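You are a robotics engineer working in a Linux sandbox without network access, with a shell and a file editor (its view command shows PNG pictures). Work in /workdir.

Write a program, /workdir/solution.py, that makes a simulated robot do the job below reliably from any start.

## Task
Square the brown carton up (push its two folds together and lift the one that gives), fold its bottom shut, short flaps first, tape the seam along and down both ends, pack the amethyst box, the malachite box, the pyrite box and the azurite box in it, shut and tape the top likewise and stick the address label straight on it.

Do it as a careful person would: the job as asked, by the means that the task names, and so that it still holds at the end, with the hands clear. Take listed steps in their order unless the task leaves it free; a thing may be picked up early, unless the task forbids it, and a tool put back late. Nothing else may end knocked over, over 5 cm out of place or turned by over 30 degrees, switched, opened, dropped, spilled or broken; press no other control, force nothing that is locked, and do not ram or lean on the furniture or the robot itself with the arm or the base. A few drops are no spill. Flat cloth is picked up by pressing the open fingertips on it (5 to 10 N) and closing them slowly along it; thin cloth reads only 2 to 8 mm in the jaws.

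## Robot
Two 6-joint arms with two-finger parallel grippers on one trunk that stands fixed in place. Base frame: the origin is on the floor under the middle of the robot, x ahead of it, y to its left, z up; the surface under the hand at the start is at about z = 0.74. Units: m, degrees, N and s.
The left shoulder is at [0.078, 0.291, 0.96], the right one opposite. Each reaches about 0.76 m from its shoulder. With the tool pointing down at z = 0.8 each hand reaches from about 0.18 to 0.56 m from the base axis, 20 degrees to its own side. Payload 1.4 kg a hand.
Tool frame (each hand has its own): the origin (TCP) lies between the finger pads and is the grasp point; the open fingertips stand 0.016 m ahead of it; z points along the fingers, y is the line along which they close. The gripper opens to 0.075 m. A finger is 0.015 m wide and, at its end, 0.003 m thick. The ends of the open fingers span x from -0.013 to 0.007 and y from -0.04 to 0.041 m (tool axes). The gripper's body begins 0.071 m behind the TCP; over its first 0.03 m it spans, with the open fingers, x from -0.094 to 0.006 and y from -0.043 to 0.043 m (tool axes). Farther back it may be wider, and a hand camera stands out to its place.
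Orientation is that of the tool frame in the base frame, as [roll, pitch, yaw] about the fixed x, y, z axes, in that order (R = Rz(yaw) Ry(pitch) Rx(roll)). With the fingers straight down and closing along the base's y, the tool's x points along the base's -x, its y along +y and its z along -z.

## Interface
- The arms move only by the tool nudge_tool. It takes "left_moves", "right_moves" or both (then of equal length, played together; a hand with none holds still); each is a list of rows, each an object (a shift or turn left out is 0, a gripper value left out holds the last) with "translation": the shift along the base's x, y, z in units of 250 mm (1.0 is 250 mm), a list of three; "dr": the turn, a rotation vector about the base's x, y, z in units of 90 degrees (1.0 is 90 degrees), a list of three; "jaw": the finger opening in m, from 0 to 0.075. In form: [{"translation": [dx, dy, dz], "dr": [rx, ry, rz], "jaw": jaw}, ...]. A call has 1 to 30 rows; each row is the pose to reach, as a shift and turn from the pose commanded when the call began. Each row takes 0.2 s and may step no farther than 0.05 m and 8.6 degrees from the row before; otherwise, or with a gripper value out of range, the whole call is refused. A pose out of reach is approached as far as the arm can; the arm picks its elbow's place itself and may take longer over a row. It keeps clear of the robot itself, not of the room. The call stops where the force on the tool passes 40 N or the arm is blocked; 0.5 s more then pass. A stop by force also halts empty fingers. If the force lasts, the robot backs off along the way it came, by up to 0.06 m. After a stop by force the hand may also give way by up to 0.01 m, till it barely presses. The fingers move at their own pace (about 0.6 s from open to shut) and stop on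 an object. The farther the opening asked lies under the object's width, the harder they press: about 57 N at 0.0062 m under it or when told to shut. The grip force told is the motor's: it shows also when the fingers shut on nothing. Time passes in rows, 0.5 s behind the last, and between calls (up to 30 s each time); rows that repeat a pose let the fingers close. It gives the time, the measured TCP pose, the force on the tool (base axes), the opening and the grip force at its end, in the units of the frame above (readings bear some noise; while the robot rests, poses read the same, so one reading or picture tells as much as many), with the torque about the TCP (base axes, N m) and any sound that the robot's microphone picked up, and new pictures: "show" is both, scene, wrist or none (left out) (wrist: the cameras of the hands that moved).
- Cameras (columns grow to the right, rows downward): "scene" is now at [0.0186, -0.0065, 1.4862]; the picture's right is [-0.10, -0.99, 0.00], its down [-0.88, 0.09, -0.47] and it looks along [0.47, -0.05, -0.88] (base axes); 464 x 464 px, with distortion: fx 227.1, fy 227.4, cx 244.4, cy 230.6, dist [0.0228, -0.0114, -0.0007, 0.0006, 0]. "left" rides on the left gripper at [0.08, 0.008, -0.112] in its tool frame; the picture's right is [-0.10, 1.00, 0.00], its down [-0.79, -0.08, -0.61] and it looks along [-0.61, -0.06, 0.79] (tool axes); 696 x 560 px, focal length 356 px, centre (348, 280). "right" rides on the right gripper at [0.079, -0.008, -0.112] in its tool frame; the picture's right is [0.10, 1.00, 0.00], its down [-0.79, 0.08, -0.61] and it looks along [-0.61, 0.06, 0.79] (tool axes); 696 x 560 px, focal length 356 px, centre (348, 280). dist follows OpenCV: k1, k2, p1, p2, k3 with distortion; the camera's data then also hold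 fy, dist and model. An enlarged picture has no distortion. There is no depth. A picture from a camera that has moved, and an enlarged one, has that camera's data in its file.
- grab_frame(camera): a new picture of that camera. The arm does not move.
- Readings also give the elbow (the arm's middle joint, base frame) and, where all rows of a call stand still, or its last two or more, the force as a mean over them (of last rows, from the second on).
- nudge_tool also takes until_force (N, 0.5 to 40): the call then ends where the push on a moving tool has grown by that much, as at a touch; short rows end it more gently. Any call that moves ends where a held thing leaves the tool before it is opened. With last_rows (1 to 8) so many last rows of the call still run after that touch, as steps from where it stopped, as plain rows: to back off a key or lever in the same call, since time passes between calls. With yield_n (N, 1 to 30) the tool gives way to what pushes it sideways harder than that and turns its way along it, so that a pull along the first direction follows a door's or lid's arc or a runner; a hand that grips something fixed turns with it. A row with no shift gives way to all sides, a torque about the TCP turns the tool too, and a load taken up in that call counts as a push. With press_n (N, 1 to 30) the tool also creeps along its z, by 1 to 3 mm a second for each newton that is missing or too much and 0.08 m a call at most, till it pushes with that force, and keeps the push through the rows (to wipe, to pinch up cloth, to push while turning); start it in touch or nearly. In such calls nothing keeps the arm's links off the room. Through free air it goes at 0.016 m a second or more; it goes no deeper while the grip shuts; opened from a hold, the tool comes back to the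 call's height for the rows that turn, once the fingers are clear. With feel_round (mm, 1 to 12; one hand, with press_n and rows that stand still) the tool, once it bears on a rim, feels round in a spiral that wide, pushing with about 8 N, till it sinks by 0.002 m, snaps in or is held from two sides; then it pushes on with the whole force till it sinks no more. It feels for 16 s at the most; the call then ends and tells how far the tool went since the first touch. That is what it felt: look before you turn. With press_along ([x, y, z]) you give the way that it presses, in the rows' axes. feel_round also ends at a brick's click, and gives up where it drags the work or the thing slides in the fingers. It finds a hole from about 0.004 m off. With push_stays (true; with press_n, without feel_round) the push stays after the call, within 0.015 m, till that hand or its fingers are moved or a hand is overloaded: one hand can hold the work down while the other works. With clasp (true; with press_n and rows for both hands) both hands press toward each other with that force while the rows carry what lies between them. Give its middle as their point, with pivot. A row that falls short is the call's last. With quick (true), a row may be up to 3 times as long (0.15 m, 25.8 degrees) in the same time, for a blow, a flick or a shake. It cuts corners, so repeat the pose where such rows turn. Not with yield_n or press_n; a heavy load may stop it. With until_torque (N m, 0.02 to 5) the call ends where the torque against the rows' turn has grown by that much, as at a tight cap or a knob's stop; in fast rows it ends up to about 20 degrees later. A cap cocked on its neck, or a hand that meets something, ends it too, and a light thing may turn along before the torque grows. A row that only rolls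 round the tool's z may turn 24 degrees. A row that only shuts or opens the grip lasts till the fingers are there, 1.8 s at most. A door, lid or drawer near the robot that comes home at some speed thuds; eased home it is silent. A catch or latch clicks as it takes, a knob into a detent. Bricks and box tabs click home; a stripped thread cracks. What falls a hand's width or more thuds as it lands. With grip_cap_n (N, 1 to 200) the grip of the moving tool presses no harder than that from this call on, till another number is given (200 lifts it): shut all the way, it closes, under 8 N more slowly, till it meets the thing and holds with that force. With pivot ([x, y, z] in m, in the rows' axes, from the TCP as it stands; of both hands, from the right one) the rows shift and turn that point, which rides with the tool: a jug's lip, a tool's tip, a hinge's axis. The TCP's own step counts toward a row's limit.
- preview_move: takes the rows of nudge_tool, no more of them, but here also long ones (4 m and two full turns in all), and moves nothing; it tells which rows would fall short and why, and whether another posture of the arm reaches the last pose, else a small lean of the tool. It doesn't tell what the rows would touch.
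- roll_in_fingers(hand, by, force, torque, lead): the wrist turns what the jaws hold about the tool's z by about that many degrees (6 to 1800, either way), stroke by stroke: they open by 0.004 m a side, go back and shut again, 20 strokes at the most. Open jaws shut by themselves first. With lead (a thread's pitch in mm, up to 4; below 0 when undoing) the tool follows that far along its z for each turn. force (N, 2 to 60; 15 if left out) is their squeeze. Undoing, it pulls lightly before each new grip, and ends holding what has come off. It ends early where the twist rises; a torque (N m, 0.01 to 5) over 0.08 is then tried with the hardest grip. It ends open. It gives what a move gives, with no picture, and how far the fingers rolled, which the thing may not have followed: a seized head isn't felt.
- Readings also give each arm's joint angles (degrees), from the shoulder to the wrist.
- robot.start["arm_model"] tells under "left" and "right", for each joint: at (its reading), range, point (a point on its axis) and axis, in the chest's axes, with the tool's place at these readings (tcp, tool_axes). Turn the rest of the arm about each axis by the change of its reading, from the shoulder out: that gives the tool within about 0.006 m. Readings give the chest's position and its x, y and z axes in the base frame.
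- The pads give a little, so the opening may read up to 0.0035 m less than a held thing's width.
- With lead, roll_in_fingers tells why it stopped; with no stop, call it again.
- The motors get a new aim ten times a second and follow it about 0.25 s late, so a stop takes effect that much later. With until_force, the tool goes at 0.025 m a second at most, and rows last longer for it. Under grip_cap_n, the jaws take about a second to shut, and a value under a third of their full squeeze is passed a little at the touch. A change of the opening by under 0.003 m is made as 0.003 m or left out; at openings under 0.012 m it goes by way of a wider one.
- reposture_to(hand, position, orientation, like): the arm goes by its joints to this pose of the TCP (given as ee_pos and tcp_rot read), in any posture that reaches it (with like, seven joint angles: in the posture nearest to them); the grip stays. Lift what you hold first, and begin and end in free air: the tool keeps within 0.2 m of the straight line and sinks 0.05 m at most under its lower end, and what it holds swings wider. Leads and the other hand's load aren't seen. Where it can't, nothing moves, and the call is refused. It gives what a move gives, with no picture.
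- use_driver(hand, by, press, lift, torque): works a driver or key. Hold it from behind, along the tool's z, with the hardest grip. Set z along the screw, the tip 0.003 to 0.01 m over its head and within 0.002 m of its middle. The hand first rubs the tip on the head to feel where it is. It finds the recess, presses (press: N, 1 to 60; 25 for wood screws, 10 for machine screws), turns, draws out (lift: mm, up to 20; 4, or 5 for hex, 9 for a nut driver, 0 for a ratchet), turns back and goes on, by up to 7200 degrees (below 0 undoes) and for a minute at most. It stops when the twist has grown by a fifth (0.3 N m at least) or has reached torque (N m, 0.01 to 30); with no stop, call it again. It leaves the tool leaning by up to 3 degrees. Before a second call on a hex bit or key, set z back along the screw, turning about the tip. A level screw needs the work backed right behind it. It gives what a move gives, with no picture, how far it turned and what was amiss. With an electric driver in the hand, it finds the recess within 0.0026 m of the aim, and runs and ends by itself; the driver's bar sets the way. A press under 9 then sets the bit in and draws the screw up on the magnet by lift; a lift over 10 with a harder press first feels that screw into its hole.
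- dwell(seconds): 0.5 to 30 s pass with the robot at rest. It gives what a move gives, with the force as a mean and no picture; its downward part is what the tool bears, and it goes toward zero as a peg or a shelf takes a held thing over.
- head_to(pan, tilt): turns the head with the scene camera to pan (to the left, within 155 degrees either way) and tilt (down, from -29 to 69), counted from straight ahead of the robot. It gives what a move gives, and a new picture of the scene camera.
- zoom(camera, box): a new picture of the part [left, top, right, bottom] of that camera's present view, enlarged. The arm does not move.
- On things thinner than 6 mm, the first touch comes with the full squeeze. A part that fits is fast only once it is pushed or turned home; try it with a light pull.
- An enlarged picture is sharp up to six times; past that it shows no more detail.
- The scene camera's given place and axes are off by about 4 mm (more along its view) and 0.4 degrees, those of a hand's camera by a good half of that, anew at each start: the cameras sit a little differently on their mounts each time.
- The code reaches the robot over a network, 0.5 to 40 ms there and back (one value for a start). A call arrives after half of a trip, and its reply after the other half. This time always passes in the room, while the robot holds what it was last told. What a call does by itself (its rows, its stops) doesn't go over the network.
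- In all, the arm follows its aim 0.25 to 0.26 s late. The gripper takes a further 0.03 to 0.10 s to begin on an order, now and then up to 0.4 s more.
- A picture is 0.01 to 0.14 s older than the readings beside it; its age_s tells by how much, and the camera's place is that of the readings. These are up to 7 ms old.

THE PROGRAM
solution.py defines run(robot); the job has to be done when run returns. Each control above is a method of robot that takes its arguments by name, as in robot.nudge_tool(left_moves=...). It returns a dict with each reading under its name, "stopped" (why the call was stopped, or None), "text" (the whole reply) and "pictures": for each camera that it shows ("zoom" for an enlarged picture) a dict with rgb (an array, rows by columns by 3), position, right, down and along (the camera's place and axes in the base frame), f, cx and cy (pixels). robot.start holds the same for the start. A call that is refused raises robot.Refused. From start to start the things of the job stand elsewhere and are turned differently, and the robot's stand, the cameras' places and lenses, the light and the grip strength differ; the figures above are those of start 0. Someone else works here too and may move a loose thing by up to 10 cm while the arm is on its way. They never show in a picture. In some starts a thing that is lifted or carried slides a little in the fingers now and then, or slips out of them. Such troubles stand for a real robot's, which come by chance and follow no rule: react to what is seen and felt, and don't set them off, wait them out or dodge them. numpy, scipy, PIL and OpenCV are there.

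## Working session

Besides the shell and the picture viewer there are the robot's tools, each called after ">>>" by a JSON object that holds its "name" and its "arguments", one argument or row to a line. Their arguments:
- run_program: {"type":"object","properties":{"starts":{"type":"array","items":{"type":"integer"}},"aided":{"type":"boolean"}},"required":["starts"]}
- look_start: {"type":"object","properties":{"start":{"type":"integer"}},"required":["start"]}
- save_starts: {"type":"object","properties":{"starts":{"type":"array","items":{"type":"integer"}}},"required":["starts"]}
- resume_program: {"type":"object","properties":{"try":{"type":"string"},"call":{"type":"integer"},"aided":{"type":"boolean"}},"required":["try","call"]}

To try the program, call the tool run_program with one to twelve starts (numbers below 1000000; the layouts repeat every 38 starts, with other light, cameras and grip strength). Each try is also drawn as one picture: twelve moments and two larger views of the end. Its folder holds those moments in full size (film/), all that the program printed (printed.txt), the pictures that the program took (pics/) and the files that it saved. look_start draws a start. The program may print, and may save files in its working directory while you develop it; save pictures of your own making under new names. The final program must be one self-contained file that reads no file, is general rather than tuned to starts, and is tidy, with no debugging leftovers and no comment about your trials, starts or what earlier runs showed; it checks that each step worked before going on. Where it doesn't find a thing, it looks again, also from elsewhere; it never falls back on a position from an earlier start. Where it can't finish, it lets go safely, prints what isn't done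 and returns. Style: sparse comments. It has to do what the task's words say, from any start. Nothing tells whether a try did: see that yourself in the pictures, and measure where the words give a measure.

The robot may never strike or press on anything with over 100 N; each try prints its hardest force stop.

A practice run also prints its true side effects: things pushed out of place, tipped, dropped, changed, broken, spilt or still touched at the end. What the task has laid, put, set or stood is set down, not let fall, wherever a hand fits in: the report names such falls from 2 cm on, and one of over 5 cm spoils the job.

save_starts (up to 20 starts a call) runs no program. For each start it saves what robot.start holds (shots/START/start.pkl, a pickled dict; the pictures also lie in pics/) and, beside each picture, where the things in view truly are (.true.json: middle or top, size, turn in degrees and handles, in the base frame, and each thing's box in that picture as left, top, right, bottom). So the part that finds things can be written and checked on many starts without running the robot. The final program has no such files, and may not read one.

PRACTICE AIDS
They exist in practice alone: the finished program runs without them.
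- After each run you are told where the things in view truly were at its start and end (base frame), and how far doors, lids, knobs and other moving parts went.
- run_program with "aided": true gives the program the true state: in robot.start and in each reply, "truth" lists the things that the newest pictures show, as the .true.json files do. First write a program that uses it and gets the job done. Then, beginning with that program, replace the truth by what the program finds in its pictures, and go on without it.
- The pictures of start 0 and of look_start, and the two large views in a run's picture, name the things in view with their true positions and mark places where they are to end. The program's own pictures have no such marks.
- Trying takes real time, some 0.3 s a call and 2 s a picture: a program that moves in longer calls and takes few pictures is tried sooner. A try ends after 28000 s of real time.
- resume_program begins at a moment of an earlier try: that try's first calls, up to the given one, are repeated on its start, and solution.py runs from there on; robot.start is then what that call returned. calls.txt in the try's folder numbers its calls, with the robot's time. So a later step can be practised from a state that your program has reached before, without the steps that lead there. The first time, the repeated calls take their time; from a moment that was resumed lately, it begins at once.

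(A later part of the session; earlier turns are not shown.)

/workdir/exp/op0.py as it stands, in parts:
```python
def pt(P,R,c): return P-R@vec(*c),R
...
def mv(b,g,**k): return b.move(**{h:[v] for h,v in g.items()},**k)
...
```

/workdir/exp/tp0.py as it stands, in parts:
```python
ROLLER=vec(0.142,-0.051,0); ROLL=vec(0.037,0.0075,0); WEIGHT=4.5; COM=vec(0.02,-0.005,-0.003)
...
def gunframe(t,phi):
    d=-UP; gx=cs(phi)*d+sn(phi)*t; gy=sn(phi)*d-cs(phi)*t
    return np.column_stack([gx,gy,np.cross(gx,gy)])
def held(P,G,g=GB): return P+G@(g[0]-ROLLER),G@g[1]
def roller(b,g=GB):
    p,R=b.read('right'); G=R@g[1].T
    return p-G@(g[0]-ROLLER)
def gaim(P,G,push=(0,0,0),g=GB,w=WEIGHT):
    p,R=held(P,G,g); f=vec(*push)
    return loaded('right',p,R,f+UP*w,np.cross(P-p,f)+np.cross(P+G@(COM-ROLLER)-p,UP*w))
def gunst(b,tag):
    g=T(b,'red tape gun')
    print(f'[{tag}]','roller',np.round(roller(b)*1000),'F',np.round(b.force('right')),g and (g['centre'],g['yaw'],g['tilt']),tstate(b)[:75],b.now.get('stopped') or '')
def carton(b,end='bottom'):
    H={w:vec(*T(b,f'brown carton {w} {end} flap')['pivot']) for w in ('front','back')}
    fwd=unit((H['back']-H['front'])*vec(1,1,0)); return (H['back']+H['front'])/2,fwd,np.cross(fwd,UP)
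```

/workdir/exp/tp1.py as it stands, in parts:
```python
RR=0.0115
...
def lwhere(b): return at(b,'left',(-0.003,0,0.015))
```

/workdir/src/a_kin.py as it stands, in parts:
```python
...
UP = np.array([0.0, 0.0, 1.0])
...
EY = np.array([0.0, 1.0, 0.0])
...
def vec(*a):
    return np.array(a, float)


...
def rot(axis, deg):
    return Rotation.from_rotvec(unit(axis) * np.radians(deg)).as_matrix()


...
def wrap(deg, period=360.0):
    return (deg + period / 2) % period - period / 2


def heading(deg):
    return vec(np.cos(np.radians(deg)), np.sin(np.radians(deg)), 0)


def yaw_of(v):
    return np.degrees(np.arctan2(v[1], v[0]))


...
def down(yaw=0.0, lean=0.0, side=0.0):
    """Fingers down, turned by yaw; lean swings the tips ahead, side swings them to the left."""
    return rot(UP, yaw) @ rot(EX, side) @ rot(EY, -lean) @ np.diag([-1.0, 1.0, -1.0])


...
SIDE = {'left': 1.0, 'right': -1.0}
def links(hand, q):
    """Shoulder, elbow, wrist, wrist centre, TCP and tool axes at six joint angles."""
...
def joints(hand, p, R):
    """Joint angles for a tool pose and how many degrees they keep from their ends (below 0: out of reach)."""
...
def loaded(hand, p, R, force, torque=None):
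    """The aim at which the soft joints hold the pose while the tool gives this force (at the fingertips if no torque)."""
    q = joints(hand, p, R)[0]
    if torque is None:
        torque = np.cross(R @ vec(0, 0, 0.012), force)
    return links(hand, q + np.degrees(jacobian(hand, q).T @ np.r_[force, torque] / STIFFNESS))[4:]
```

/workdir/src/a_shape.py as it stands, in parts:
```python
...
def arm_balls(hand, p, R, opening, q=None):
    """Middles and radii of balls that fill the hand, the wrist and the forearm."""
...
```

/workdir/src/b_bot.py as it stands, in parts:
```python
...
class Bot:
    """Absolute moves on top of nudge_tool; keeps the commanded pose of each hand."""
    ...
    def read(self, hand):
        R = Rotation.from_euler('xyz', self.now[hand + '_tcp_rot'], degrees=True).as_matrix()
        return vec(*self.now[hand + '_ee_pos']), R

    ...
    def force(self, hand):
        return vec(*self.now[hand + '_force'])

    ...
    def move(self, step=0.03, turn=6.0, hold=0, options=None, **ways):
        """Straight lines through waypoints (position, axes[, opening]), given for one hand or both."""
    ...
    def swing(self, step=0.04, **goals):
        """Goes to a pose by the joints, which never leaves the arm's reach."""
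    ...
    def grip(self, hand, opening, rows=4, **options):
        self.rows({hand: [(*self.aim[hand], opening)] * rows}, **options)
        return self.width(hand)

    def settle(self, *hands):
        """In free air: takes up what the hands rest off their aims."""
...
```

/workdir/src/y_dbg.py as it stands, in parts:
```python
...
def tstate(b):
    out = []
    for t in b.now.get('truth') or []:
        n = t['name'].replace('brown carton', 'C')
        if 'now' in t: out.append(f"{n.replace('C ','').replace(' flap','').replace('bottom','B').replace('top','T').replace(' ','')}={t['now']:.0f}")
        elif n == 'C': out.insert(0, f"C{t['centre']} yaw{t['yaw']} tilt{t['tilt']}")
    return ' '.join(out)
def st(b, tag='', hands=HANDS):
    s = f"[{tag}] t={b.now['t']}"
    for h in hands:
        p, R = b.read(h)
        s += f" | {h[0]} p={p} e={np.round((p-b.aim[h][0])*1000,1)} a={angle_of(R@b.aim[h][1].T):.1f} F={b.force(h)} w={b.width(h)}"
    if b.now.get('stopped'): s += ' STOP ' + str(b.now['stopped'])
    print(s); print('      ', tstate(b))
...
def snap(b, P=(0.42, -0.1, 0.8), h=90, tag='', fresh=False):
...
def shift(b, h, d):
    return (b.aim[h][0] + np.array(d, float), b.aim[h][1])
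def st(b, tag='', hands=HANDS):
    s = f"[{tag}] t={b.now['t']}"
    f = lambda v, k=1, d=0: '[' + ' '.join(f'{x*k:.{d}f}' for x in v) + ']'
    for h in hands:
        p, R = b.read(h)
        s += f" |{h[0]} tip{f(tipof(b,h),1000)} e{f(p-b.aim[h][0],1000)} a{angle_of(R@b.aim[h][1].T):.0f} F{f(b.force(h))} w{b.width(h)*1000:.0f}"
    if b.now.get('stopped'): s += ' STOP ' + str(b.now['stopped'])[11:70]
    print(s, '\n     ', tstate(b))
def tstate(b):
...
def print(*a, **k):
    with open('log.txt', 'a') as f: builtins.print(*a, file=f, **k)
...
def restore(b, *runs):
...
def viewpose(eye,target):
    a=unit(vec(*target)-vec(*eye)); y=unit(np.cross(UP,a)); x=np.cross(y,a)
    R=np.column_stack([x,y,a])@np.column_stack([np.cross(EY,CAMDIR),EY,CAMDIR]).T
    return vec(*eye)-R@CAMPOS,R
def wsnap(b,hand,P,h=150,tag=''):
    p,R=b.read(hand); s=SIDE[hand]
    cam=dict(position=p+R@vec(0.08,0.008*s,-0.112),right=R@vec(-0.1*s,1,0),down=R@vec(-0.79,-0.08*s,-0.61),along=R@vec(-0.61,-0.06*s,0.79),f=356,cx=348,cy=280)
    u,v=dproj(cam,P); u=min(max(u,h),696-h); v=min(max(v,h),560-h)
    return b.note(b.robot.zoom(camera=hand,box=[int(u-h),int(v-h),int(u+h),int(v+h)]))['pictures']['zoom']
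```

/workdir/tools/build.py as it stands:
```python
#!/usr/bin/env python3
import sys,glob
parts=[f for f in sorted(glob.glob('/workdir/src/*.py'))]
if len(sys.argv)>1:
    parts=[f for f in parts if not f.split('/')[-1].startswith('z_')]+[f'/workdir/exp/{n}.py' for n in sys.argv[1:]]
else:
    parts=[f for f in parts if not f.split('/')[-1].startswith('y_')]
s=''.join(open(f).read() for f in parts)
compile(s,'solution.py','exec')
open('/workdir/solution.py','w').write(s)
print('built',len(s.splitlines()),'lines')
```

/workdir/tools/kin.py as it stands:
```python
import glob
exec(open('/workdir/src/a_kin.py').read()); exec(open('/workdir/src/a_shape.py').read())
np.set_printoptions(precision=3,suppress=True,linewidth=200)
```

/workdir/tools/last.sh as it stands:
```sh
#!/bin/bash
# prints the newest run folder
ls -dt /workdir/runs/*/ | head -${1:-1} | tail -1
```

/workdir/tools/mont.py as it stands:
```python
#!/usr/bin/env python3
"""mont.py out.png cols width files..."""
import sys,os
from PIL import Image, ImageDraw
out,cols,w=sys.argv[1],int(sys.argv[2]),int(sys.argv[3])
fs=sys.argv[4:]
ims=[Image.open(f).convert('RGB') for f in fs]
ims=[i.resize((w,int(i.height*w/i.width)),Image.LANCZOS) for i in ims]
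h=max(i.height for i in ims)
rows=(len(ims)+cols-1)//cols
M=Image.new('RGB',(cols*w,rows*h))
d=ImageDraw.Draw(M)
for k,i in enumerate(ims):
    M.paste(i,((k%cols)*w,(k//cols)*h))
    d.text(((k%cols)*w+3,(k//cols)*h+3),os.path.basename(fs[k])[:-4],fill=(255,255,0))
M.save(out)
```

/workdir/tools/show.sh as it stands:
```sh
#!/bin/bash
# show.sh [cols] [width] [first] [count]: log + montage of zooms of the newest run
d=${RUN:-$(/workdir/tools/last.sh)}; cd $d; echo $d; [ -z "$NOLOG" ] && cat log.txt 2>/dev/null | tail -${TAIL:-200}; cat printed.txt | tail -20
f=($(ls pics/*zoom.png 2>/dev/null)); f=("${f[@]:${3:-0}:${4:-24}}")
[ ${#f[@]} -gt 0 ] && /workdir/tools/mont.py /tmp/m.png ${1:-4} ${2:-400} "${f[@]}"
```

```bash
cd /workdir && cat > /tmp/x.py <<'E'
exec(open('/workdir/tools/kin.py').read())
HANDS=('left','right')
for n in ('op0','tp0'): exec(open(f'/workdir/exp/{n}.py').read())
import itertools
def full(h,p,R,j):
    q,room=joints(h,p,R); sh,el,w,c=links(h,q)[:4]
    m,r=arm_balls(h,p,R,j,q)
    ex=[sh+(el-sh)*k for k in (0,0.25,0.5,0.75,1)]+[el+(w-el)*0.2]
    return np.vstack([m,ex]),np.r_[r,0.06,0.045,0.045,0.045,0.06,0.05],room,(w,c)
GUN=np.array([(0.037,0.0075,0,0.06),(0.142,-0.051,0.015,0.015),(0.142,-0.051,-0.015,0.015),(0.11,-0.03,0,0.03),(-0.05,-0.017,0,0.02),(-0.1,-0.017,0,0.02),(-0.14,-0.017,0,0.02)])
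def right(P,t,phi,g):
    G=gunframe(t,phi); p,R=held(P,G,g); m,r,room,(w,c)=full('right',p,R,0.022)
    for x in (w,c):
        if abs(x[1])<0.25: room=min(room,(x[0]-0.14)*500)
    return np.vstack([m,P+(GUN[:,:3]-ROLLER)@G.T]),np.r_[r,GUN[:,3]],room
def dist(a,b): return (np.linalg.norm(a[0][:,None]-b[0][None],axis=2)-a[1][:,None]-b[1][None]).min()
E
cat > /tmp/c.py <<'E'
exec(open('/tmp/x.py').read())
for z in (0.907,0.843):
  for mx,my in ((0.38,-0.18),(0.42,-0.18),(0.46,-0.18),(0.38,-0.1),(0.42,-0.1),(0.46,-0.1)):
    for ty in (90,105):
        M=vec(mx,my,z); t=heading(ty); fwd=np.cross(t,UP); best=(-9,)
        L=[]
        for s,u in ((0.06,-0.04),(0.0,-0.04),(0.06,0.0),(0.0,0)):
            for yaw in (-90,-55,-20):
                for lean in (10,25,40):
                    for side in (-30,-10,10):
                        f=full('left',*pt(M+t*s+fwd*u+UP*0.004,down(yaw,lean,side),(-0.003,0,0.015)),0)
                        if f[2]>8: L.append((f,(s,u,yaw,lean,side)))
        for lean in (0,12,25):
            g=(vec(-0.055,-0.017,0),down(0,lean)@rot(UP,180))
            for phi in (-55,-70,-85,-100):
                rs=[right(M+t*0.12+UP*dz,t,phi,g) for dz in (0.01,-0.04)]
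                room=min(r[2] for r in rs)
                low=min((r[0][:,2]-r[1]).min() for r in rs)
                if room<5: continue
                for f,par in L:
                    d=min(dist(f,r) for r in rs)
                    if d>best[0]: best=(round(d,3),lean,phi,round(room),round(low,3),par)
        print(z,mx,my,ty,[float(x) if np.isscalar(x) else x for x in best])
E
time python3 /tmp/c.py
```

```text
0.907 0.38 -0.18 90 [0.045, 0.0, -100.0, 16.0, 0.806, (0.0, -0.04, -20, 25, -30)]
0.907 0.38 -0.18 105 [-0.05, 25.0, -55.0, 7.0, 0.852, (0.06, 0.0, -55, 40, -10)]
0.907 0.42 -0.18 90 [0.055, 12.0, -100.0, 7.0, 0.793, (0.0, 0, -20, 40, -10)]
0.907 0.42 -0.18 105 [0.035, 12.0, -100.0, 6.0, 0.798, (0.0, -0.04, -20, 40, -30)]
0.907 0.46 -0.18 90 [0.056, 12.0, -100.0, 10.0, 0.797, (0.0, -0.04, -55, 40, 10)]
0.907 0.46 -0.18 105 [0.041, 0.0, -100.0, 13.0, 0.806, (0.0, -0.04, -20, 40, -10)]
0.907 0.38 -0.1 90 [0.042, 0.0, -100.0, 12.0, 0.806, (0.06, -0.04, -55, 10, 10)]
0.907 0.38 -0.1 105 [-9.0]
0.907 0.42 -0.1 90 [0.054, 0.0, -85.0, 15.0, 0.852, (0.0, -0.04, -55, 40, 10)]
0.907 0.42 -0.1 105 [0.021, 0.0, -85.0, 6.0, 0.852, (0.06, -0.04, -20, 40, -10)]
0.907 0.46 -0.1 90 [0.037, 0.0, -70.0, 17.0, 0.852, (0.0, -0.04, -20, 40, -10)]
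0.907 0.46 -0.1 105 [0.044, 0.0, -100.0, 18.0, 0.806, (0.0, -0.04, -55, 40, 10)]
0.843 0.38 -0.18 90 [0.046, 0.0, -100.0, 16.0, 0.742, (0.0, -0.04, -20, 10, -30)]
0.843 0.38 -0.18 105 [-0.047, 25.0, -55.0, 7.0, 0.788, (0.06, 0.0, -20, 25, -30)]
0.843 0.42 -0.18 90 [0.06, 12.0, -100.0, 7.0, 0.729, (0.0, 0, -20, 40, -10)]
0.843 0.42 -0.18 105 [0.052, 12.0, -100.0, 6.0, 0.734, (0.0, 0, -20, 40, -10)]
0.843 0.46 -0.18 90 [0.053, 0.0, -100.0, 18.0, 0.742, (0.0, -0.04, -55, 40, -10)]
0.843 0.46 -0.18 105 [0.048, 0.0, -100.0, 8.0, 0.742, (0.0, 0, -20, 40, -10)]
0.843 0.38 -0.1 90 [0.043, 0.0, -85.0, 13.0, 0.788, (0.0, 0, -55, 40, 10)]
0.843 0.38 -0.1 105 [-0.041, 25.0, -55.0, 8.0, 0.788, (0.06, -0.04, -20, 40, -10)]
0.843 0.42 -0.1 90 [0.062, 0.0, -85.0, 6.0, 0.788, (0.0, -0.04, -55, 25, -10)]
0.843 0.42 -0.1 105 [0.034, 0.0, -100.0, 5.0, 0.742, (0.0, -0.04, -20, 40, 10)]
0.843 0.46 -0.1 90 [0.049, 0.0, -70.0, 21.0, 0.788, (0.0, 0, -20, 40, -10)]
0.843 0.46 -0.1 105 [0.063, 0.0, -100.0, 18.0, 0.742, (0.0, -0.04, -20, 40, -10)]
real	0m1.942s
user	0m2.075s
sys	0m0.032s
```

```bash
cd /workdir && cat > /tmp/c.py <<'E'
exec(open('/tmp/x.py').read())
M=vec(0.414,-0.185,0.907); t=heading(88); fwd=np.cross(t,UP)
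L=[]
for s,u in ((0.06,-0.04),(0.0,-0.04),(0.06,0.0),(0.03,0),(0.0,0),(0.06,0.04),(0.03,0.04)):
    for yaw in (-90,-70,-55,-35,-20,0):
        for lean in (0,10,20,30,40):
            for side in (-40,-25,-10,5,20):
                f=full('left',*pt(M+t*s+fwd*u+UP*0.004,down(yaw,lean,side),(-0.003,0,0.015)),0)
                if f[2]>8: L.append((f,(s,u,yaw,lean,side)))
for lean in (0,12):
  g=(vec(-0.055,-0.017,0),down(0,lean)@rot(UP,180))
  for phi in (-55,-70,-85,-100):
    rs=[right(M+t*0.12+UP*dz,t,phi,g) for dz in (0.01,-0.04)]
    out=sorted([(round(min(dist(f,r) for r in rs),3),round(f[2]),par) for f,par in L],reverse=True)[:3]
    q=joints('right',*held(M+t*0.12,gunframe(t,phi),g))[0]
    print(lean,phi,round(min(r[2] for r in rs)),np.round(q),[x for x in links('right',q)[1:3]],[(float(a),b,c) for a,b,c in out])
E
time python3 /tmp/c.py
```

```text
0 -55 21 [ 65.  33.  97. -40. 157. -55.] [array([ 0.129, -0.154,  1.183]), array([0.227, 0.052, 1.073])] [(-0.029, 55, (0.06, -0.04, -70, 30, 20)), (-0.03, 51, (0.06, -0.04, 0, 40, -10)), (-0.03, 49, (0.06, -0.04, -35, 30, -10))]
0 -70 20 [ 66.  45.  89. -44. 158. -70.] [array([ 0.142, -0.112,  1.148]), array([0.23 , 0.088, 1.021])] [(0.013, 47, (0.06, -0.04, -20, 30, -10)), (0.012, 49, (0.06, -0.04, -35, 30, -10)), (0.011, 45, (0.06, -0.04, -55, 30, 5))]
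0 -85 19 [ 67.  56.  83. -49. 159. -85.] [array([ 0.152, -0.08 ,  1.108]), array([0.232, 0.109, 0.962])] [(0.041, 57, (0.0, -0.04, -20, 30, -25)), (0.041, 56, (0.0, -0.04, -55, 40, -10)), (0.039, 67, (0.0, 0, -20, 40, -25))]
0 -100 18 [  67.   66.   79.  -56.  159. -100.] [array([ 0.16 , -0.058,  1.067]), array([0.232, 0.115, 0.899])] [(0.051, 37, (0.0, 0, 0, 30, -25)), (0.051, 36, (0.0, -0.04, 0, 20, -25)), (0.05, 38, (0.0, 0, -35, 40, -10))]
12 -55 13 [ 65.  37.  77.   3. 165. -29.] [array([ 0.137, -0.138,  1.171]), array([0.244, 0.086, 1.126])] [(-0.04, 43, (0.06, -0.04, -90, 20, 20)), (-0.041, 65, (0.06, -0.04, -55, 40, 5)), (-0.041, 64, (0.06, -0.04, -70, 40, 5))]
12 -70 9 [ 66.  49.  71.  -9. 169. -49.] [array([ 0.149, -0.098,  1.132]), array([0.246, 0.123, 1.06 ])] [(-0.004, 47, (0.06, -0.04, -20, 30, -10)), (-0.005, 64, (0.06, -0.04, -70, 40, 5)), (-0.007, 61, (0.06, 0.0, -20, 40, -10))]
12 -85 7 [ 67.  62.  68. -33. 171. -78.] [array([ 0.158, -0.066,  1.084]), array([0.246, 0.143, 0.974])] [(0.038, 57, (0.0, -0.04, -20, 30, -25)), (0.038, 56, (0.0, -0.04, -55, 40, -10)), (0.037, 67, (0.0, 0, -20, 40, -25))]
12 -100 5 [  67.   78.   60.  -61.  171. -113.] [array([ 0.167, -0.043,  1.016]), array([0.247, 0.15 , 0.876])] [(0.056, 37, (0.0, 0, 0, 30, -25)), (0.056, 11, (0.0, -0.04, 0, 10, -25)), (0.054, 13, (0.0, 0, 0, 20, -25))]
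real	0m1.063s
user	0m1.085s
sys	0m0.069s
```

```bash
cd /workdir && cat > exp/yw0.py <<'E'

def cheek(h,M,yaw,r,f=0,depth=0.022,jaw=0.07):
    """left hand on the wall at -heading(yaw), right hand on the opposite one"""
    n=heading(yaw); s=1 if h=='left' else -1
    R=down(yaw,28 if h=='left' else 3); c=(-0.016,0,0.004) if h=='left' else (0.006,0,0.0)
    P=M-n*s*r-UP*(depth-0.014)
    return (*loaded(h,*pt(P,R,c),n*s*f),jaw)
def cheeks(*a,**k): return {h:cheek(h,*a,**k) for h in HANDS}
def quarter(b,M,yaw,r,M2,yaw2):
    g=cheeks(M,yaw,r+0.025); b.swing(**{h:(p+UP*0.06,R,j) for h,(p,R,j) in g.items()}); mv(b,g); b.settle(*HANDS)
    mv(b,cheeks(M,yaw,r),step=0.015); mv(b,cheeks(M,yaw,r,3),step=0.015); st(b,'clasped')
    ws=[cheeks(M+(M2-M)*k,yaw+(yaw2-yaw)*k,r,3) for k in np.linspace(0,1,16)[1:]]
    b.move(**{h:[w[h] for w in ws] for h in HANDS},turn=7); st(b,'turned')
    mv(b,cheeks(M2,yaw2,r+0.02),step=0.015); b.move(**{h:[shift(b,h,UP*0.06)] for h in HANDS}); st(b,'free')
G0=rot(UP,10); P0=vec(0.464,-0.406,0.769)+G0@ROLLER; G1=rot(UP,52); P1=P0+G0@(ROLL-ROLLER)-G1@(ROLL-ROLLER)+vec(0,-0.02,0)
def gun_down(b):
    b.swing(right=gaim(P1+UP*0.2,G1)); b.move(right=[gaim(P1+UP*0.02,G1)]); b.move(right=[gaim(P1+UP*0.002,G1),held(P1,G1)],step=0.008); b.grip('right',0.06,4); gunst(b,'laid')
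    b.move(right=[shift(b,'right',UP*0.2)])
def gun_up(b):
    p,R=held(P1,G1); b.swing(right=(p+UP*0.2,R,0.06)); b.move(right=[(p+UP*0.04,R)]); b.settle('right'); b.move(right=[(p,R)],step=0.015); b.grip('right',0,5)
    b.move(right=[gaim(P1+UP*0.01,G1),gaim(P1+UP*0.22,G1)],step=0.025); gunst(b,'up')
E
cat > exp/yw1.py <<'E'

def run(robot):
    b=Bot(robot); restore(b,'038_start4','039_start4','040_start4'); C=(0.42,-0.16,0.88)
    M,fwd,e=carton(b); print(M,fwd); M=M+UP*0.004; y=yaw_of(fwd)
    b.move(left=[shift(b,'left',vec(0,0.05,0.1))])
    gun_down(b)
    W=vec(0.42,-0.15,M[2])
    quarter(b,M,y,0.074,W,-90); snap(b,C,70,'q1',True)
    M,fwd,e=carton(b); print(M,fwd); M=M+UP*0.004
    quarter(b,M,wrap(yaw_of(fwd)+90,180),0.109,W,-90); snap(b,C,70,'q2',True)
    gun_up(b)
E
cat > /tmp/c.py <<'E'
exec(open('/tmp/x.py').read()); exec(open('/workdir/exp/yw0.py').read())
for z in (0.911,0.847):
  for r in (0.074,0.109):
    for yaw,dr,dz in ((0,0.025,0.06),(0,0.025,0),(0,0,0),(-45,0,0),(-90,0,0),(-90,0.02,0.06)):
        g=cheeks(vec(0.42,-0.16,z+dz),yaw,r+dr); f=[full(h,*g[h]) for h in HANDS]
        print(z,r,yaw,dr,dz,[round(x[2]) for x in f],round(dist(*f),3),f[0][3][0])
E
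python3 /tmp/c.py
```

```text
0.911 0.074 0 0.025 0.06 [-4, -12] -0.034 [ 0.256 -0.138  1.195]
0.911 0.074 0 0.025 0 [11, -6] -0.059 [ 0.259 -0.146  1.139]
0.911 0.074 0 0 0 [2, 4] -0.064 [ 0.283 -0.145  1.139]
0.911 0.074 -45 0 0 [49, 17] 0.019 [ 0.308 -0.041  1.132]
0.911 0.074 -90 0 0 [33, 24] 0.019 [ 0.402 -0.014  1.136]
0.911 0.074 -90 0.02 0.06 [20, 12] 0.059 [0.402 0.005 1.196]
0.911 0.109 0 0.025 0.06 [-4, -10] -0.036 [ 0.226 -0.147  1.199]
0.911 0.109 0 0.025 0 [19, -5] -0.023 [ 0.226 -0.147  1.139]
0.911 0.109 0 0 0 [14, -6] -0.049 [ 0.25  -0.146  1.139]
0.911 0.109 -45 0 0 [54, 13] 0.089 [ 0.284 -0.016  1.132]
0.911 0.109 -90 0 0 [36, 26] 0.089 [0.402 0.019 1.137]
0.911 0.109 -90 0.02 0.06 [24, 13] 0.129 [0.402 0.038 1.197]
0.847 0.074 0 0.025 0.06 [12, -5] -0.06 [ 0.259 -0.146  1.135]
0.847 0.074 0 0.025 0 [30, 2] -0.046 [ 0.259 -0.146  1.075]
0.847 0.074 0 0 0 [21, 20] -0.042 [ 0.283 -0.145  1.075]
0.847 0.074 -45 0 0 [62, 30] 0.019 [ 0.308 -0.041  1.068]
0.847 0.074 -90 0 0 [46, 24] 0.019 [ 0.402 -0.014  1.072]
0.847 0.074 -90 0.02 0.06 [36, 26] 0.059 [0.402 0.005 1.132]
0.847 0.109 0 0.025 0.06 [20, -4] -0.025 [ 0.226 -0.147  1.135]
0.847 0.109 0 0.025 0 [33, -4] -0.047 [ 0.226 -0.147  1.075]
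0.847 0.109 0 0 0 [32, -4] -0.05 [ 0.25  -0.146  1.075]
0.847 0.109 -45 0 0 [66, 26] 0.089 [ 0.284 -0.016  1.068]
0.847 0.109 -90 0 0 [48, 30] 0.089 [0.402 0.019 1.073]
0.847 0.109 -90 0.02 0.06 [38, 27] 0.129 [0.402 0.038 1.133]
```

```bash
cd /workdir && python3 - <<'E'
s=open('exp/yw0.py').read()
a=s.index('def cheek('); b=s.index('def cheeks')
s=s[:a]+'''def cheek(h,M,yaw,r,f=0,depth=0.022):
    """left hand on the wall at -heading(yaw), right hand on the opposite one"""
    n=heading(yaw); s=1 if h=='left' else -1; k=np.clip(-yaw/90,0,1)
    R=down(-20*k,33-18*k,-33) if h=='left' else down(-15*k,3,33)
    P=M-n*s*(r+0.006)-UP*depth
    return (*loaded(h,*pt(P,R,(-0.003,0,0.013)),n*s*f),0)
'''+s[b:]
open('exp/yw0.py','w').write(s)
E
python3 /tmp/c.py; tools/build.py op0 tp0 tp1 yw0 yw1
```

```text
0.911 0.074 0 0.025 0.06 [52, -6] 0.074 [ 0.228 -0.021  1.148]
0.911 0.074 0 0.025 0 [52, 17] 0.083 [ 0.228 -0.021  1.088]
0.911 0.074 0 0 0 [54, 24] 0.083 [ 0.251 -0.022  1.087]
0.911 0.074 -45 0 0 [71, 31] 0.149 [0.313 0.033 1.098]
0.911 0.074 -90 0 0 [48, 41] 0.148 [0.422 0.036 1.11 ]
0.911 0.074 -90 0.02 0.06 [36, 26] 0.188 [0.422 0.054 1.17 ]
0.911 0.109 0 0.025 0.06 [48, -5] 0.082 [ 0.197 -0.02   1.149]
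0.911 0.109 0 0.025 0 [48, -4] 0.09 [ 0.197 -0.02   1.089]
0.911 0.109 0 0 0 [51, 8] 0.083 [ 0.219 -0.021  1.088]
0.911 0.109 -45 0 0 [64, 24] 0.212 [0.289 0.058 1.098]
0.911 0.109 -90 0 0 [49, 37] 0.218 [0.422 0.068 1.111]
0.911 0.109 -90 0.02 0.06 [37, 22] 0.258 [0.423 0.086 1.171]
0.847 0.074 0 0.025 0.06 [52, 18] 0.084 [ 0.228 -0.021  1.084]
0.847 0.074 0 0.025 0 [52, 30] 0.102 [ 0.228 -0.021  1.024]
0.847 0.074 0 0 0 [54, 36] 0.083 [ 0.251 -0.022  1.023]
0.847 0.074 -45 0 0 [68, 43] 0.149 [0.313 0.033 1.034]
0.847 0.074 -90 0 0 [60, 55] 0.148 [0.422 0.036 1.046]
0.847 0.074 -90 0.02 0.06 [49, 40] 0.188 [0.422 0.054 1.106]
0.847 0.109 0 0.025 0.06 [48, -4] 0.09 [ 0.197 -0.02   1.085]
0.847 0.109 0 0.025 0 [48, -1] 0.097 [ 0.197 -0.02   1.025]
0.847 0.109 0 0 0 [51, 24] 0.1 [ 0.219 -0.021  1.024]
0.847 0.109 -45 0 0 [58, 36] 0.212 [0.289 0.058 1.034]
0.847 0.109 -90 0 0 [61, 50] 0.218 [0.422 0.068 1.047]
0.847 0.109 -90 0.02 0.06 [50, 35] 0.258 [0.423 0.086 1.107]
built 463 lines
```

```bash
cd /workdir && python3 - <<'E'
s=open('exp/yw0.py').read()
s=s.replace("k=np.clip(-yaw/90,0,1)","k=-yaw")
s=s.replace("R=down(-20*k,33-18*k,-33) if h=='left' else down(-15*k,3,33)",
"f3=lambda *v: np.interp(k,[0,90,180],v)\n    R=down(f3(0,-15,-15),f3(33,15,15),f3(-33,-35,-40)) if h=='left' else down(0,f3(5,10,33),33)")
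s=s.replace("np.linspace(0,1,16)","np.linspace(0,1,28)").replace("UP*0.06","UP*0.045")
open('exp/yw0.py','w').write(s)
s=open('exp/yw1.py').read()
s=s.replace("quarter(b,M,y,0.074,W,-90)","quarter(b,M,y,0.074,W,-180)").replace("W=vec(0.42,-0.15","W=vec(0.41,-0.14")
s=s.replace("    quarter(b,M,wrap(yaw_of(fwd)+90,180),0.109,W,-90); snap(b,C,70,'q2',True)\n","")
s=s.replace("    gun_up(b)","    b.move(**{h:[shift(b,h,EY*0.1*SIDE[h])] for h in HANDS}); b.swing(left=viewpose((0.38,0.2,0.98),(0.41,-0.03,0.88))); wsnap(b,'left',M+EY*0.11,150)\n    b.move(left=[shift(b,'left',vec(0,0.02,0.12))]); gun_up(b)")
open('exp/yw1.py','w').write(s)
E
cat > /tmp/c.py <<'E'
exec(open('/tmp/x.py').read()); exec(open('/workdir/exp/yw0.py').read())
for z in (0.911,):
  for r in (0.074,):
    for yaw,dr,dz in ((0,0.025,0.045),(0,0,0),(-45,0,0),(-90,0,0),(-135,0,0),(-160,0,0),(-180,0,0),(-180,0.02,0.045)):
        g=cheeks(vec(0.41,-0.14,z+dz),yaw,r+dr); f=[full(h,*g[h]) for h in HANDS]
        print(z,r,yaw,dr,dz,[round(x[2]) for x in f],round(dist(*f),3),f[1][3][0])
E
python3 /tmp/c.py; tools/build.py op0 tp0 tp1 yw0 yw1
```

```text
0.911 0.074 0 0.025 0.045 [52, 16] 0.09 [ 0.527 -0.241  1.16 ]
0.911 0.074 0 0 0 [54, 32] 0.08 [ 0.502 -0.241  1.115]
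0.911 0.074 -45 0 0 [66, 36] 0.149 [ 0.472 -0.296  1.116]
0.911 0.074 -90 0 0 [57, 43] 0.148 [ 0.407 -0.319  1.116]
0.911 0.074 -135 0 0 [38, 42] 0.148 [ 0.294 -0.296  1.108]
0.911 0.074 -160 0 0 [12, 31] 0.143 [ 0.244 -0.271  1.098]
0.911 0.074 -180 0 0 [-4, 25] 0.103 [ 0.219 -0.249  1.088]
0.911 0.074 -180 0.02 0.045 [-4, 30] 0.123 [ 0.199 -0.251  1.133]
built 464 lines
```

```bash
cd /workdir && sed -i 's/f3(0,-15,-15),f3(33,15,15),f3(-33,-35,-40)/f3(0,-10,0),f3(33,18,25),f3(-33,-35,-47)/' exp/yw0.py && python3 /tmp/c.py | tail -3; tools/build.py op0 tp0 tp1 yw0 yw1
```

```text
0.911 0.074 -160 0 0 [67, 31] 0.103 [ 0.244 -0.271  1.098]
0.911 0.074 -180 0 0 [62, 25] 0.052 [ 0.219 -0.249  1.088]
0.911 0.074 -180 0.02 0.045 [52, 30] 0.077 [ 0.199 -0.251  1.133]
built 464 lines
```

>>> {"name": "resume_program", "arguments": {
  "try": "040_start4",
  "call": 203,
  "aided": true
}}

```text
start 4: the program ran to its end; ended at 280 s after 26 calls; force stops 0; side effects: swap gun is still touched; picture: runs/041_start4/film.png
truly, at the start (base frame, m): brown carton middle [0.43, -0.035, 0.742], turned -90.0 degrees; amethyst box middle [0.335, 0.172, 0.757], turned -85.0 degrees; brown carton inside top [0.387, -0.035, 0.813], turned -90.0 degrees; malachite box middle [0.328, 0.37, 0.757], turned -53.0 degrees; pyrite box middle [0.577, 0.111, 0.757], turned 16.0 degrees; azurite box middle [0.462, 0.319, 0.757], turned -9.0 degrees; address label middle [0.56, 0.22, 0.815], turned -90.0 degrees; brown carton left bottom flap middle [0.35, 0.0, 0.748], turned to 0.0 degrees (shut 90.0, open 0.0); brown carton front bottom flap middle [0.346, -0.035, 0.742], turned to 0.0 degrees (shut 90.0, open 0.0); brown carton left wall middle [0.429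, 0.0, 0.748], turned to 2.0 degrees (shut 90.0, open 0.0); brown carton back bottom flap middle [0.346, -0.175, 0.751], turned to 0.0 degrees (shut 90.0, open 0.0); brown carton back wall middle [0.43, -0.175, 0.751], turned to 178.0 degrees (shut 90.0, open 0.0); brown carton left top flap middle [0.509, 0.0, 0.748], turned to 0.0 degrees (shut 90.0, open 0.0); brown carton front top flap middle [0.513, -0.035, 0.742], turned to 0.0 degrees (shut 90.0, open 0.0); label feeder middle [0.586, 0.22, 0.777], turned -90.0 degrees; brown carton back top flap middle [0.513, -0.175, 0.751], turned to 0.0 degrees (shut 90.0, open 0.0)
truly, at the end (base frame, m): brown carton middle [0.483, -0.143, 0.859], turned 110.0 degrees; amethyst box middle [0.335, 0.172, 0.757], turned -85.0 degrees; brown carton inside top [0.416, -0.167, 0.901], turned 110.0 degrees; malachite box middle [0.328, 0.37, 0.757], turned -53.0 degrees; pyrite box middle [0.577, 0.111, 0.757], turned 16.0 degrees; azurite box middle [0.462, 0.319, 0.757], turned -9.0 degrees; address label middle [0.56, 0.22, 0.815], turned -90.0 degrees; red tape gun middle [0.479, -0.446, 0.991], turned 53.0 degrees; brown carton right bottom flap middle [0.391, -0.1, 0.903], turned to 90.2 degrees (shut 90.0, open 0.0); brown carton right wall middle [0.379, -0.066, 0.859], turned to 89.5 degrees (shut 90.0, open 0.0); brown carton left wall middle [0.451, -0.267, 0.859], turned to 89.5 degrees (shut 90.0, open 0.0); brown carton left bottom flap middle [0.439, -0.233, 0.903], turned to 90.6 degrees (shut 90.0, open 0.0); brown carton front bottom flap middle [0.449, -0.155, 0.907], turned to 90.3 degrees (shut 90.0, open 0.0); brown carton back bottom flap middle [0.381, -0.178, 0.907], turned to 90.3 degrees (shut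 90.0, open 0.0); brown carton right top flap middle [0.379, -0.066, 0.779], turned to -0.0 degrees (shut 90.0, open 0.0); brown carton back wall middle [0.347, -0.19, 0.859], turned to 90.5 degrees (shut 90.0, open 0.0)
truly, parts that move: brown carton left bottom flap turns from 90 (shut) to 0 (open) degrees: 0 at the start, 0 to 90.8 on the way, 90.6 at the end; brown carton front bottom flap turns from 90 (shut) to 0 (open) degrees: 0 at the start, 0 to 90.4 on the way, 90.3 at the end; brown carton left wall turns from 90 (shut) to 0 (open) degrees: 2 at the start, 2 to 89.5 on the way, 89.5 at the end; brown carton back bottom flap turns from 90 (shut) to 0 (open) degrees: 0 at the start, 0 to 90.4 on the way, 90.3 at the end; brown carton back wall turns from 90 (shut) to 0 (open) degrees: 178 at the start, 90.5 to 178 on the way, 90.5 at the end; brown carton left top flap turns from 90 (shut) to 0 (open) degrees: 0 at the start, 0 to 0.7 on the way, 0.7 at the end; brown carton front top flap turns from 90 (shut) to 0 (open) degrees: 0 at the start, 0 to 0.7 on the way, 0.6 at the end; brown carton back top flap turns from 90 (shut) to 0 (open) degrees: 0 at the start, 0 to 0.9 on the way, 0.9 at the end
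```

```bash
cd /workdir && tools/show.sh 4 464 -2
```

```text
/workdir/runs/041_start4/
[ 0.414  -0.1855  0.907 ] [ 0.9994 -0.0347  0.    ]
[laid] roller [ 608. -370.  766.] F [ 1. -0. -0.] ([0.48, -0.447, 0.769], 53.0, 0) C[0.342, -0.183, 0.859] y-92 t90 W 90/90/90 B(l/r/f/b) 91/90/90/90 T(l/r/f/ 
[clasped] t=253.7 |l tip[337 -182 888] e[-18 -1 -7] a3 F[-2 -1 0] w0 |r tip[493 -187 883] e[17 -3 -3] a4 F[4 -1 -0] w0 
      C[0.339, -0.182, 0.859] y-92 t90 W 90/90/90 B(l/r/f/b) 91/90/90/90 T(l/r/f/b) 1/-0/1/?
[turned] t=259.9 |l tip[497 -132 885] e[26 14 6] a5 F[-1 5 -0] w0 |r tip[328 -145 879] e[-21 -5 -19] a6 F[-5 -3 1] w0 
      C[0.482, -0.141, 0.859] y110 t90 W 90/90/90 B(l/r/f/b) 91/90/90/90 T(l/r/f/b) 1/-0/1/?
[free] t=262.0 |l tip[509 -141 922] e[-2 1 -10] a1 F[2 -1 -1] w0 |r tip[312 -138 929] e[0 0 -3] a0 F[-0 -0 -2] w0 
      C[0.483, -0.143, 0.859] y110 t90 W 90/90/90 B(l/r/f/b) 91/90/90/90 T(l/r/f/b) 1/-0/1/?
[q1] t=262.0 |l tip[509 -141 922] e[-2 1 -10] a1 F[2 -1 -1] w0 |r tip[312 -138 929] e[0 0 -3] a0 F[-0 -0 -2] w0 
      C[0.483, -0.143, 0.859] y110 t90 W 90/90/90 B(l/r/f/b) 91/90/90/90 T(l/r/f/b) ?/-0/?/1
[ 0.415  -0.1665  0.907 ] [-0.9452 -0.3266  0.    ]
   !! reach right -1 [-36.  40.  49.  89.  74.  92.]
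[up] roller [ 611. -365.  991.] F [ 0.  1. -5.] ([0.479, -0.447, 0.991], 53.0, 0) C[0.483, -0.143, 0.859] y110 t90 W 90/90/90 B(l/r/f/b) 91/90/90/90 T(l/r/f/ 
```

View /tmp/m.png

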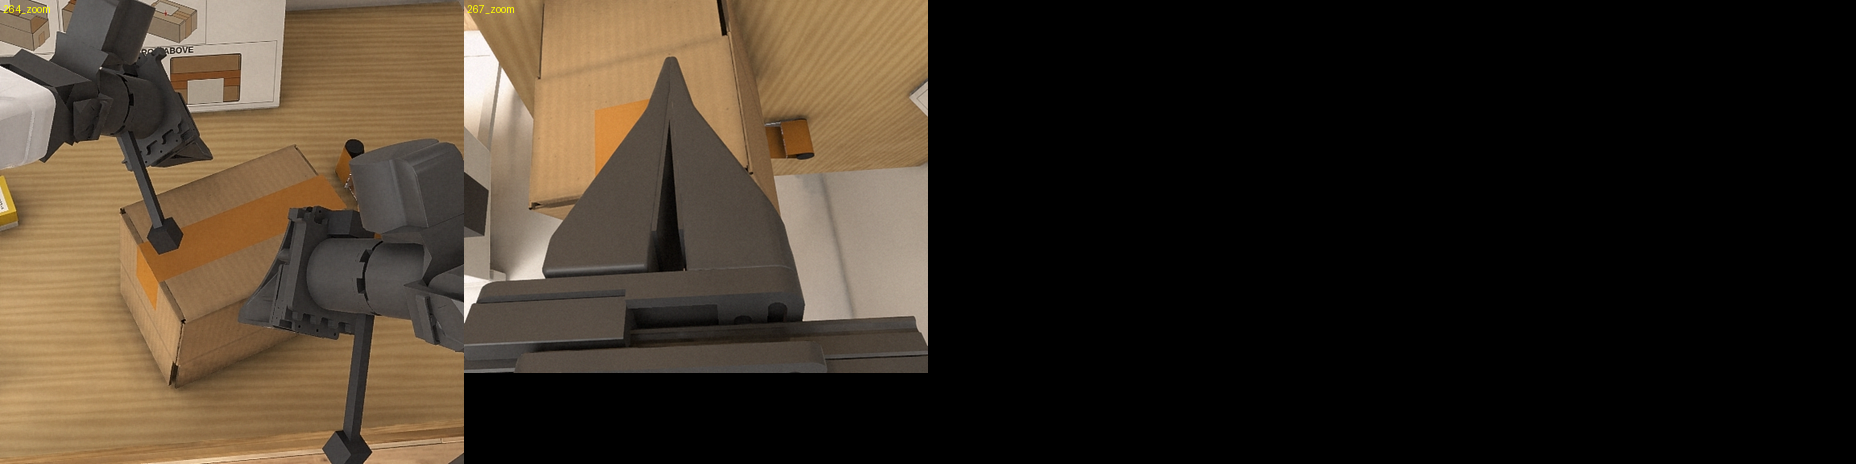

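```bash
cd /workdir && cat > exp/tp4.py <<'E'

def run(robot):
    b=Bot(robot); restore(b,'041_start4'); C=(0.42,-0.2,0.9)
    M,fwd,e=carton(b); fwd,e=-fwd,-e; print(M,fwd); t=-e
    b.swing(right=gaim(M+e*0.22+UP*0.1,gunframe(t,5)))
    b.move(right=[gaim(M+e*0.145-UP*0.04,gunframe(t,5))]); gunst(b,'ready')
    lh=lambda z,F: (*loaded('left',*pt(M-e*0.03+UP*z,down(-55,35),(-0.003,0,0.015)),vec(*F)),0.04)
    b.swing(left=lh(0.05,(0,0,0))); b.settle('left'); b.move(left=[lh(0.005,(0,0,0)),lh(0.004,-UP*12)],step=0.015)
    def go(s,z,phi,push,n=1,tag=''):
        P=M+e*s+UP*z; F=e*push[0]+UP*push[1]
        b.move(right=[gaim(P,gunframe(t,phi),F)],left=[lh(0.004,-UP*12)],step=0.008)
        d=roller(b)-M; print(tag,s,z,phi,push,'-> roller',np.round([d@e*1000,d@fwd*1000,d[2]*1000]),'F',np.round(b.force('right')),'left',np.round((lwhere(b)-M)*1000),tstate(b)[:35])
    w=0.109+RR; top=0.004+RR
    go(w,-0.04,5,(-1,0)); go(w,-0.04,5,(-3,0)); go(w,-0.025,5,(-3,0)); go(w,-0.01,5,(-3,0)); go(w,-0.002,5,(-2.5,0));
    go(0.109+RR*0.7,0.004+RR*0.7,5,(-1,-2)); go(0.109,top,5,(0,-4)); go(0.07,top,5,(0,-5)); go(0.07,top+0.02,5,(0,0)); 
    b.move(right=[gaim(M+e*0.2+UP*0.1,gunframe(t,5))],left=[lh(0.004,(0,0,0)),lh(0.05,(0,0,0))])
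    gun_down(b)
    b.swing(right=viewpose(M+e*0.3+UP*0.06,M+e*0.11-UP*0.07)); wsnap(b,'right',M+e*0.11-UP*0.04,150); snap(b,C,70,'',True)
E
cat > /tmp/c.py <<'E'
exec(open('/tmp/x.py').read())
s=open('/workdir/src/y_dbg.py').read(); exec(s[s.index('CAMPOS='):s.index('def wsnap')])
M=vec(0.415,-0.1665,0.907); t=heading(109); e=-t
V=viewpose(M+e*0.3+UP*0.06,M+e*0.11-UP*0.07); print(V[0],joints('right',*V))
for s,z,phi in ((0.22,0.1,5),(0.145,-0.04,5),(0.07,0.015,5)):
    print(joints('right',*gaim(M+e*s+UP*z,gunframe(t,phi))))
print(joints('left',*pt(M-e*0.03+UP*0.05,down(-55,35),(-0.003,0,0.015))))
E
python3 /tmp/c.py; sed -i 's/P1+UP\*0.22/P1+UP*0.19/' exp/yw0.py; tools/build.py op0 tp0 tp1 yw0 tp4; tail -1 runs/041_start4/calls.txt
```

```text
[ 0.477 -0.346  0.885] (array([  -7.386,   38.47 ,   73.629,   76.091,   73.977, -117.541]), np.float64(0.4591993939990715))
(array([-30.807,   2.874,  80.192,  18.385,  39.647,  -9.211]), np.float64(37.64746739673358))
(array([-21.41 ,  -9.767, 125.41 , -17.422,  48.9  ,  -5.302]), np.float64(46.90014451189332))
(array([ -8.432, -21.118, 121.794,  -5.244,  61.737,  -1.343]), np.float64(53.20572705196645))
(array([51.297, 41.515, 54.953, 48.588, 87.877, -3.035]), np.float64(28.97647394403241))
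built 471 lines
229 280.0 s nudge_tool
```

```bash
cd /workdir && sed -i 's/viewpose(M+e\*0.3+UP\*0.06,M+e\*0.11-UP\*0.07)/viewpose(M+e*0.26-fwd*0.1+UP*0.06,M+e*0.11+fwd*0.02-UP*0.07)/' exp/tp4.py && tools/build.py op0 tp0 tp1 yw0 tp4
```

```text
built 471 lines
```

>>> {"name": "resume_program", "arguments": {
  "try": "041_start4",
  "call": 229,
  "aided": true
}}

```text
start 4: the program ran to its end; ended at 323 s after 24 calls; force stops 0; side effects: none; picture: runs/042_start4/film.png
truly, at the start (base frame, m): brown carton middle [0.43, -0.035, 0.742], turned -90.0 degrees; amethyst box middle [0.335, 0.172, 0.757], turned -85.0 degrees; brown carton inside top [0.387, -0.035, 0.813], turned -90.0 degrees; malachite box middle [0.328, 0.37, 0.757], turned -53.0 degrees; pyrite box middle [0.577, 0.111, 0.757], turned 16.0 degrees; azurite box middle [0.462, 0.319, 0.757], turned -9.0 degrees; address label middle [0.56, 0.22, 0.815], turned -90.0 degrees; brown carton left bottom flap middle [0.35, 0.0, 0.748], turned to 0.0 degrees (shut 90.0, open 0.0); brown carton front bottom flap middle [0.346, -0.035, 0.742], turned to 0.0 degrees (shut 90.0, open 0.0); brown carton left wall middle [0.429, 0.0, 0.748], turned to 2.0 degrees (shut 90.0, open 0.0); brown carton back bottom flap middle [0.346, -0.175, 0.751], turned to 0.0 degrees (shut 90.0, open 0.0); brown carton back wall middle [0.43, -0.175, 0.751], turned to 178.0 degrees (shut 90.0, open 0.0); brown carton left top flap middle [0.509, 0.0, 0.748], turned to 0.0 degrees (shut 90.0, open 0.0); brown carton front top flap middle [0.513, -0.035, 0.742], turned to 0.0 degrees (shut 90.0, open 0.0); label feeder middle [0.586, 0.22, 0.777], turned -90.0 degrees; brown carton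 back top flap middle [0.513, -0.175, 0.751], turned to 0.0 degrees (shut 90.0, open 0.0)
truly, at the end (base frame, m): brown carton middle [0.483, -0.143, 0.859], turned 110.0 degrees; amethyst box middle [0.335, 0.172, 0.757], turned -85.0 degrees; brown carton inside top [0.416, -0.167, 0.901], turned 110.0 degrees; brown carton right bottom flap middle [0.391, -0.1, 0.903], turned to 90.1 degrees (shut 90.0, open 0.0); brown carton left wall middle [0.452, -0.268, 0.859], turned to 89.5 degrees (shut 90.0, open 0.0); brown carton back bottom flap middle [0.381, -0.179, 0.907], turned to 90.3 degrees (shut 90.0, open 0.0); brown carton front bottom flap middle [0.45, -0.155, 0.907], turned to 90.3 degrees (shut 90.0, open 0.0); brown carton left bottom flap middle [0.44, -0.234, 0.903], turned to 90.6 degrees (shut 90.0, open 0.0); brown carton left top flap middle [0.452, -0.267, 0.779], turned to 0.7 degrees (shut 90.0, open 0.0); brown carton right wall middle [0.379, -0.066, 0.859], turned to 89.5 degrees (shut 90.0, open 0.0); brown carton back wall middle [0.348, -0.191, 0.859], turned to 90.5 degrees (shut 90.0, open 0.0); red tape gun middle [0.478, -0.448, 0.769], turned 53.0 degrees; brown carton right top flap middle [0.38, -0.066, 0.779], turned to -0.0 degrees (shut 90.0, open 0.0); brown carton back top flap middle [0.348, -0.191, 0.775], turned to 0.8 degrees (shut 90.0, open 0.0); brown carton front top flap middle [0.483, -0.143, 0.775], turned to 0.6 degrees (shut 90.0, open 0.0); label feeder middle [0.586, 0.22, 0.777], turned -90.0 degrees
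truly, parts that move: brown carton left bottom flap turns from 90 (shut) to 0 (open) degrees: 0 at the start, 0 to 90.7 on the way, 90.6 at the end; brown carton front bottom flap turns from 90 (shut) to 0 (open) degrees: 0 at the start, 0 to 90.4 on the way, 90.3 at the end; brown carton left wall turns from 90 (shut) to 0 (open) degrees: 2 at the start, 2 to 89.5 on the way, 89.5 at the end; brown carton back bottom flap turns from 90 (shut) to 0 (open) degrees: 0 at the start, 0 to 90.4 on the way, 90.3 at the end; brown carton back wall turns from 90 (shut) to 0 (open) degrees: 178 at the start, 90.5 to 178 on the way, 90.5 at the end; brown carton left top flap turns from 90 (shut) to 0 (open) degrees: 0 at the start, 0 to 0.7 on the way, 0.7 at the end; brown carton front top flap turns from 90 (shut) to 0 (open) degrees: 0 at the start, 0 to 0.7 on the way, 0.6 at the end; brown carton back top flap turns from 90 (shut) to 0 (open) degrees: 0 at the start, 0 to 1.4 on the way, 0.8 at the end
```

```bash
cd /workdir && tools/show.sh 4 464 -2
```

```text
/workdir/runs/042_start4/
[ 0.415  -0.1665  0.907 ] [ 0.9452  0.3266 -0.    ]
   !! reach right 2 [-36.  38.  50.  86.  72.  87.]
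[ready] roller [ 460. -304.  864.] F [ 2. -2. -3.] ([0.478, -0.366, 1.0], 108.0, 90) C[0.483, -0.143, 0.859] y110 t90 W 90/?/90 B(l/r/f/b) 91/?/90/90 T(l/r/f/b) 
 0.1205 -0.04 5 (-1, 0) -> roller [118.  -0. -41.] F [-0. -1. -5.] left [-10.  25.   6.] C[0.483, -0.143, 0.859] y110 t90 W 
 0.1205 -0.04 5 (-3, 0) -> roller [116.   0. -41.] F [-1. -4. -5.] left [-11.  25.   6.] C[0.483, -0.143, 0.859] y110 t90 W 
 0.1205 -0.025 5 (-3, 0) -> roller [116.  -0. -29.] F [ 1. -2. -5.] left [-11.  25.   6.] C[0.483, -0.143, 0.859] y110 t90 W 
 0.1205 -0.01 5 (-3, 0) -> roller [117.   0. -16.] F [ 1. -3. -5.] left [-11.  25.   6.] C[0.483, -0.143, 0.859] y110 t90 W 
 0.1205 -0.002 5 (-2.5, 0) -> roller [116.  -0.  -7.] F [-1. -2. -6.] left [-11.  25.   6.] C[0.483, -0.143, 0.859] y110 t90 W 
 0.11705 0.01205 5 (-1, -2) -> roller [118.  -7.  -4.] F [ 1. -1. -6.] left [-11.  25.   6.] C[0.483, -0.143, 0.859] y110 t90 W 
 0.109 0.0155 5 (0, -4) -> roller [118. -14. -10.] F [ 3. -3. -2.] left [-11.  25.   6.] C[0.483, -0.143, 0.859] y110 t90 W 
 0.07 0.0155 5 (0, -5) -> roller [116. -12. -10.] F [ 3. -5. -3.] left [-11.  25.   6.] C[0.483, -0.143, 0.859] y110 t90 W 
 0.07 0.035500000000000004 5 (0, 0) -> roller [68.  1. 31.] F [-1. -1. -6.] left [-11.  25.   6.] C[0.483, -0.143, 0.859] y110 t90 W 
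[laid] roller [ 610. -366.  767.] F [-1. -0.  0.] ([0.478, -0.448, 0.769], 53.0, 0) C[0.483, -0.143, 0.859] y110 t90 W 90/?/90 B(l/r/f/b) 91/?/90/90 T(l/r/f/b) 
[] t=323.1 |l tip[407 -143 961] e[1 -4 5] a1 F[-0 1 -0] w40 |r tip[444 -334 866] e[-2 -1 -6] a1 F[5 -1 0] w60 
      C[0.483, -0.143, 0.859] y110 t90 W 90/90/90 B(l/r/f/b) 91/90/90/90 T(l/r/f/b) 1/-0/1/1
```

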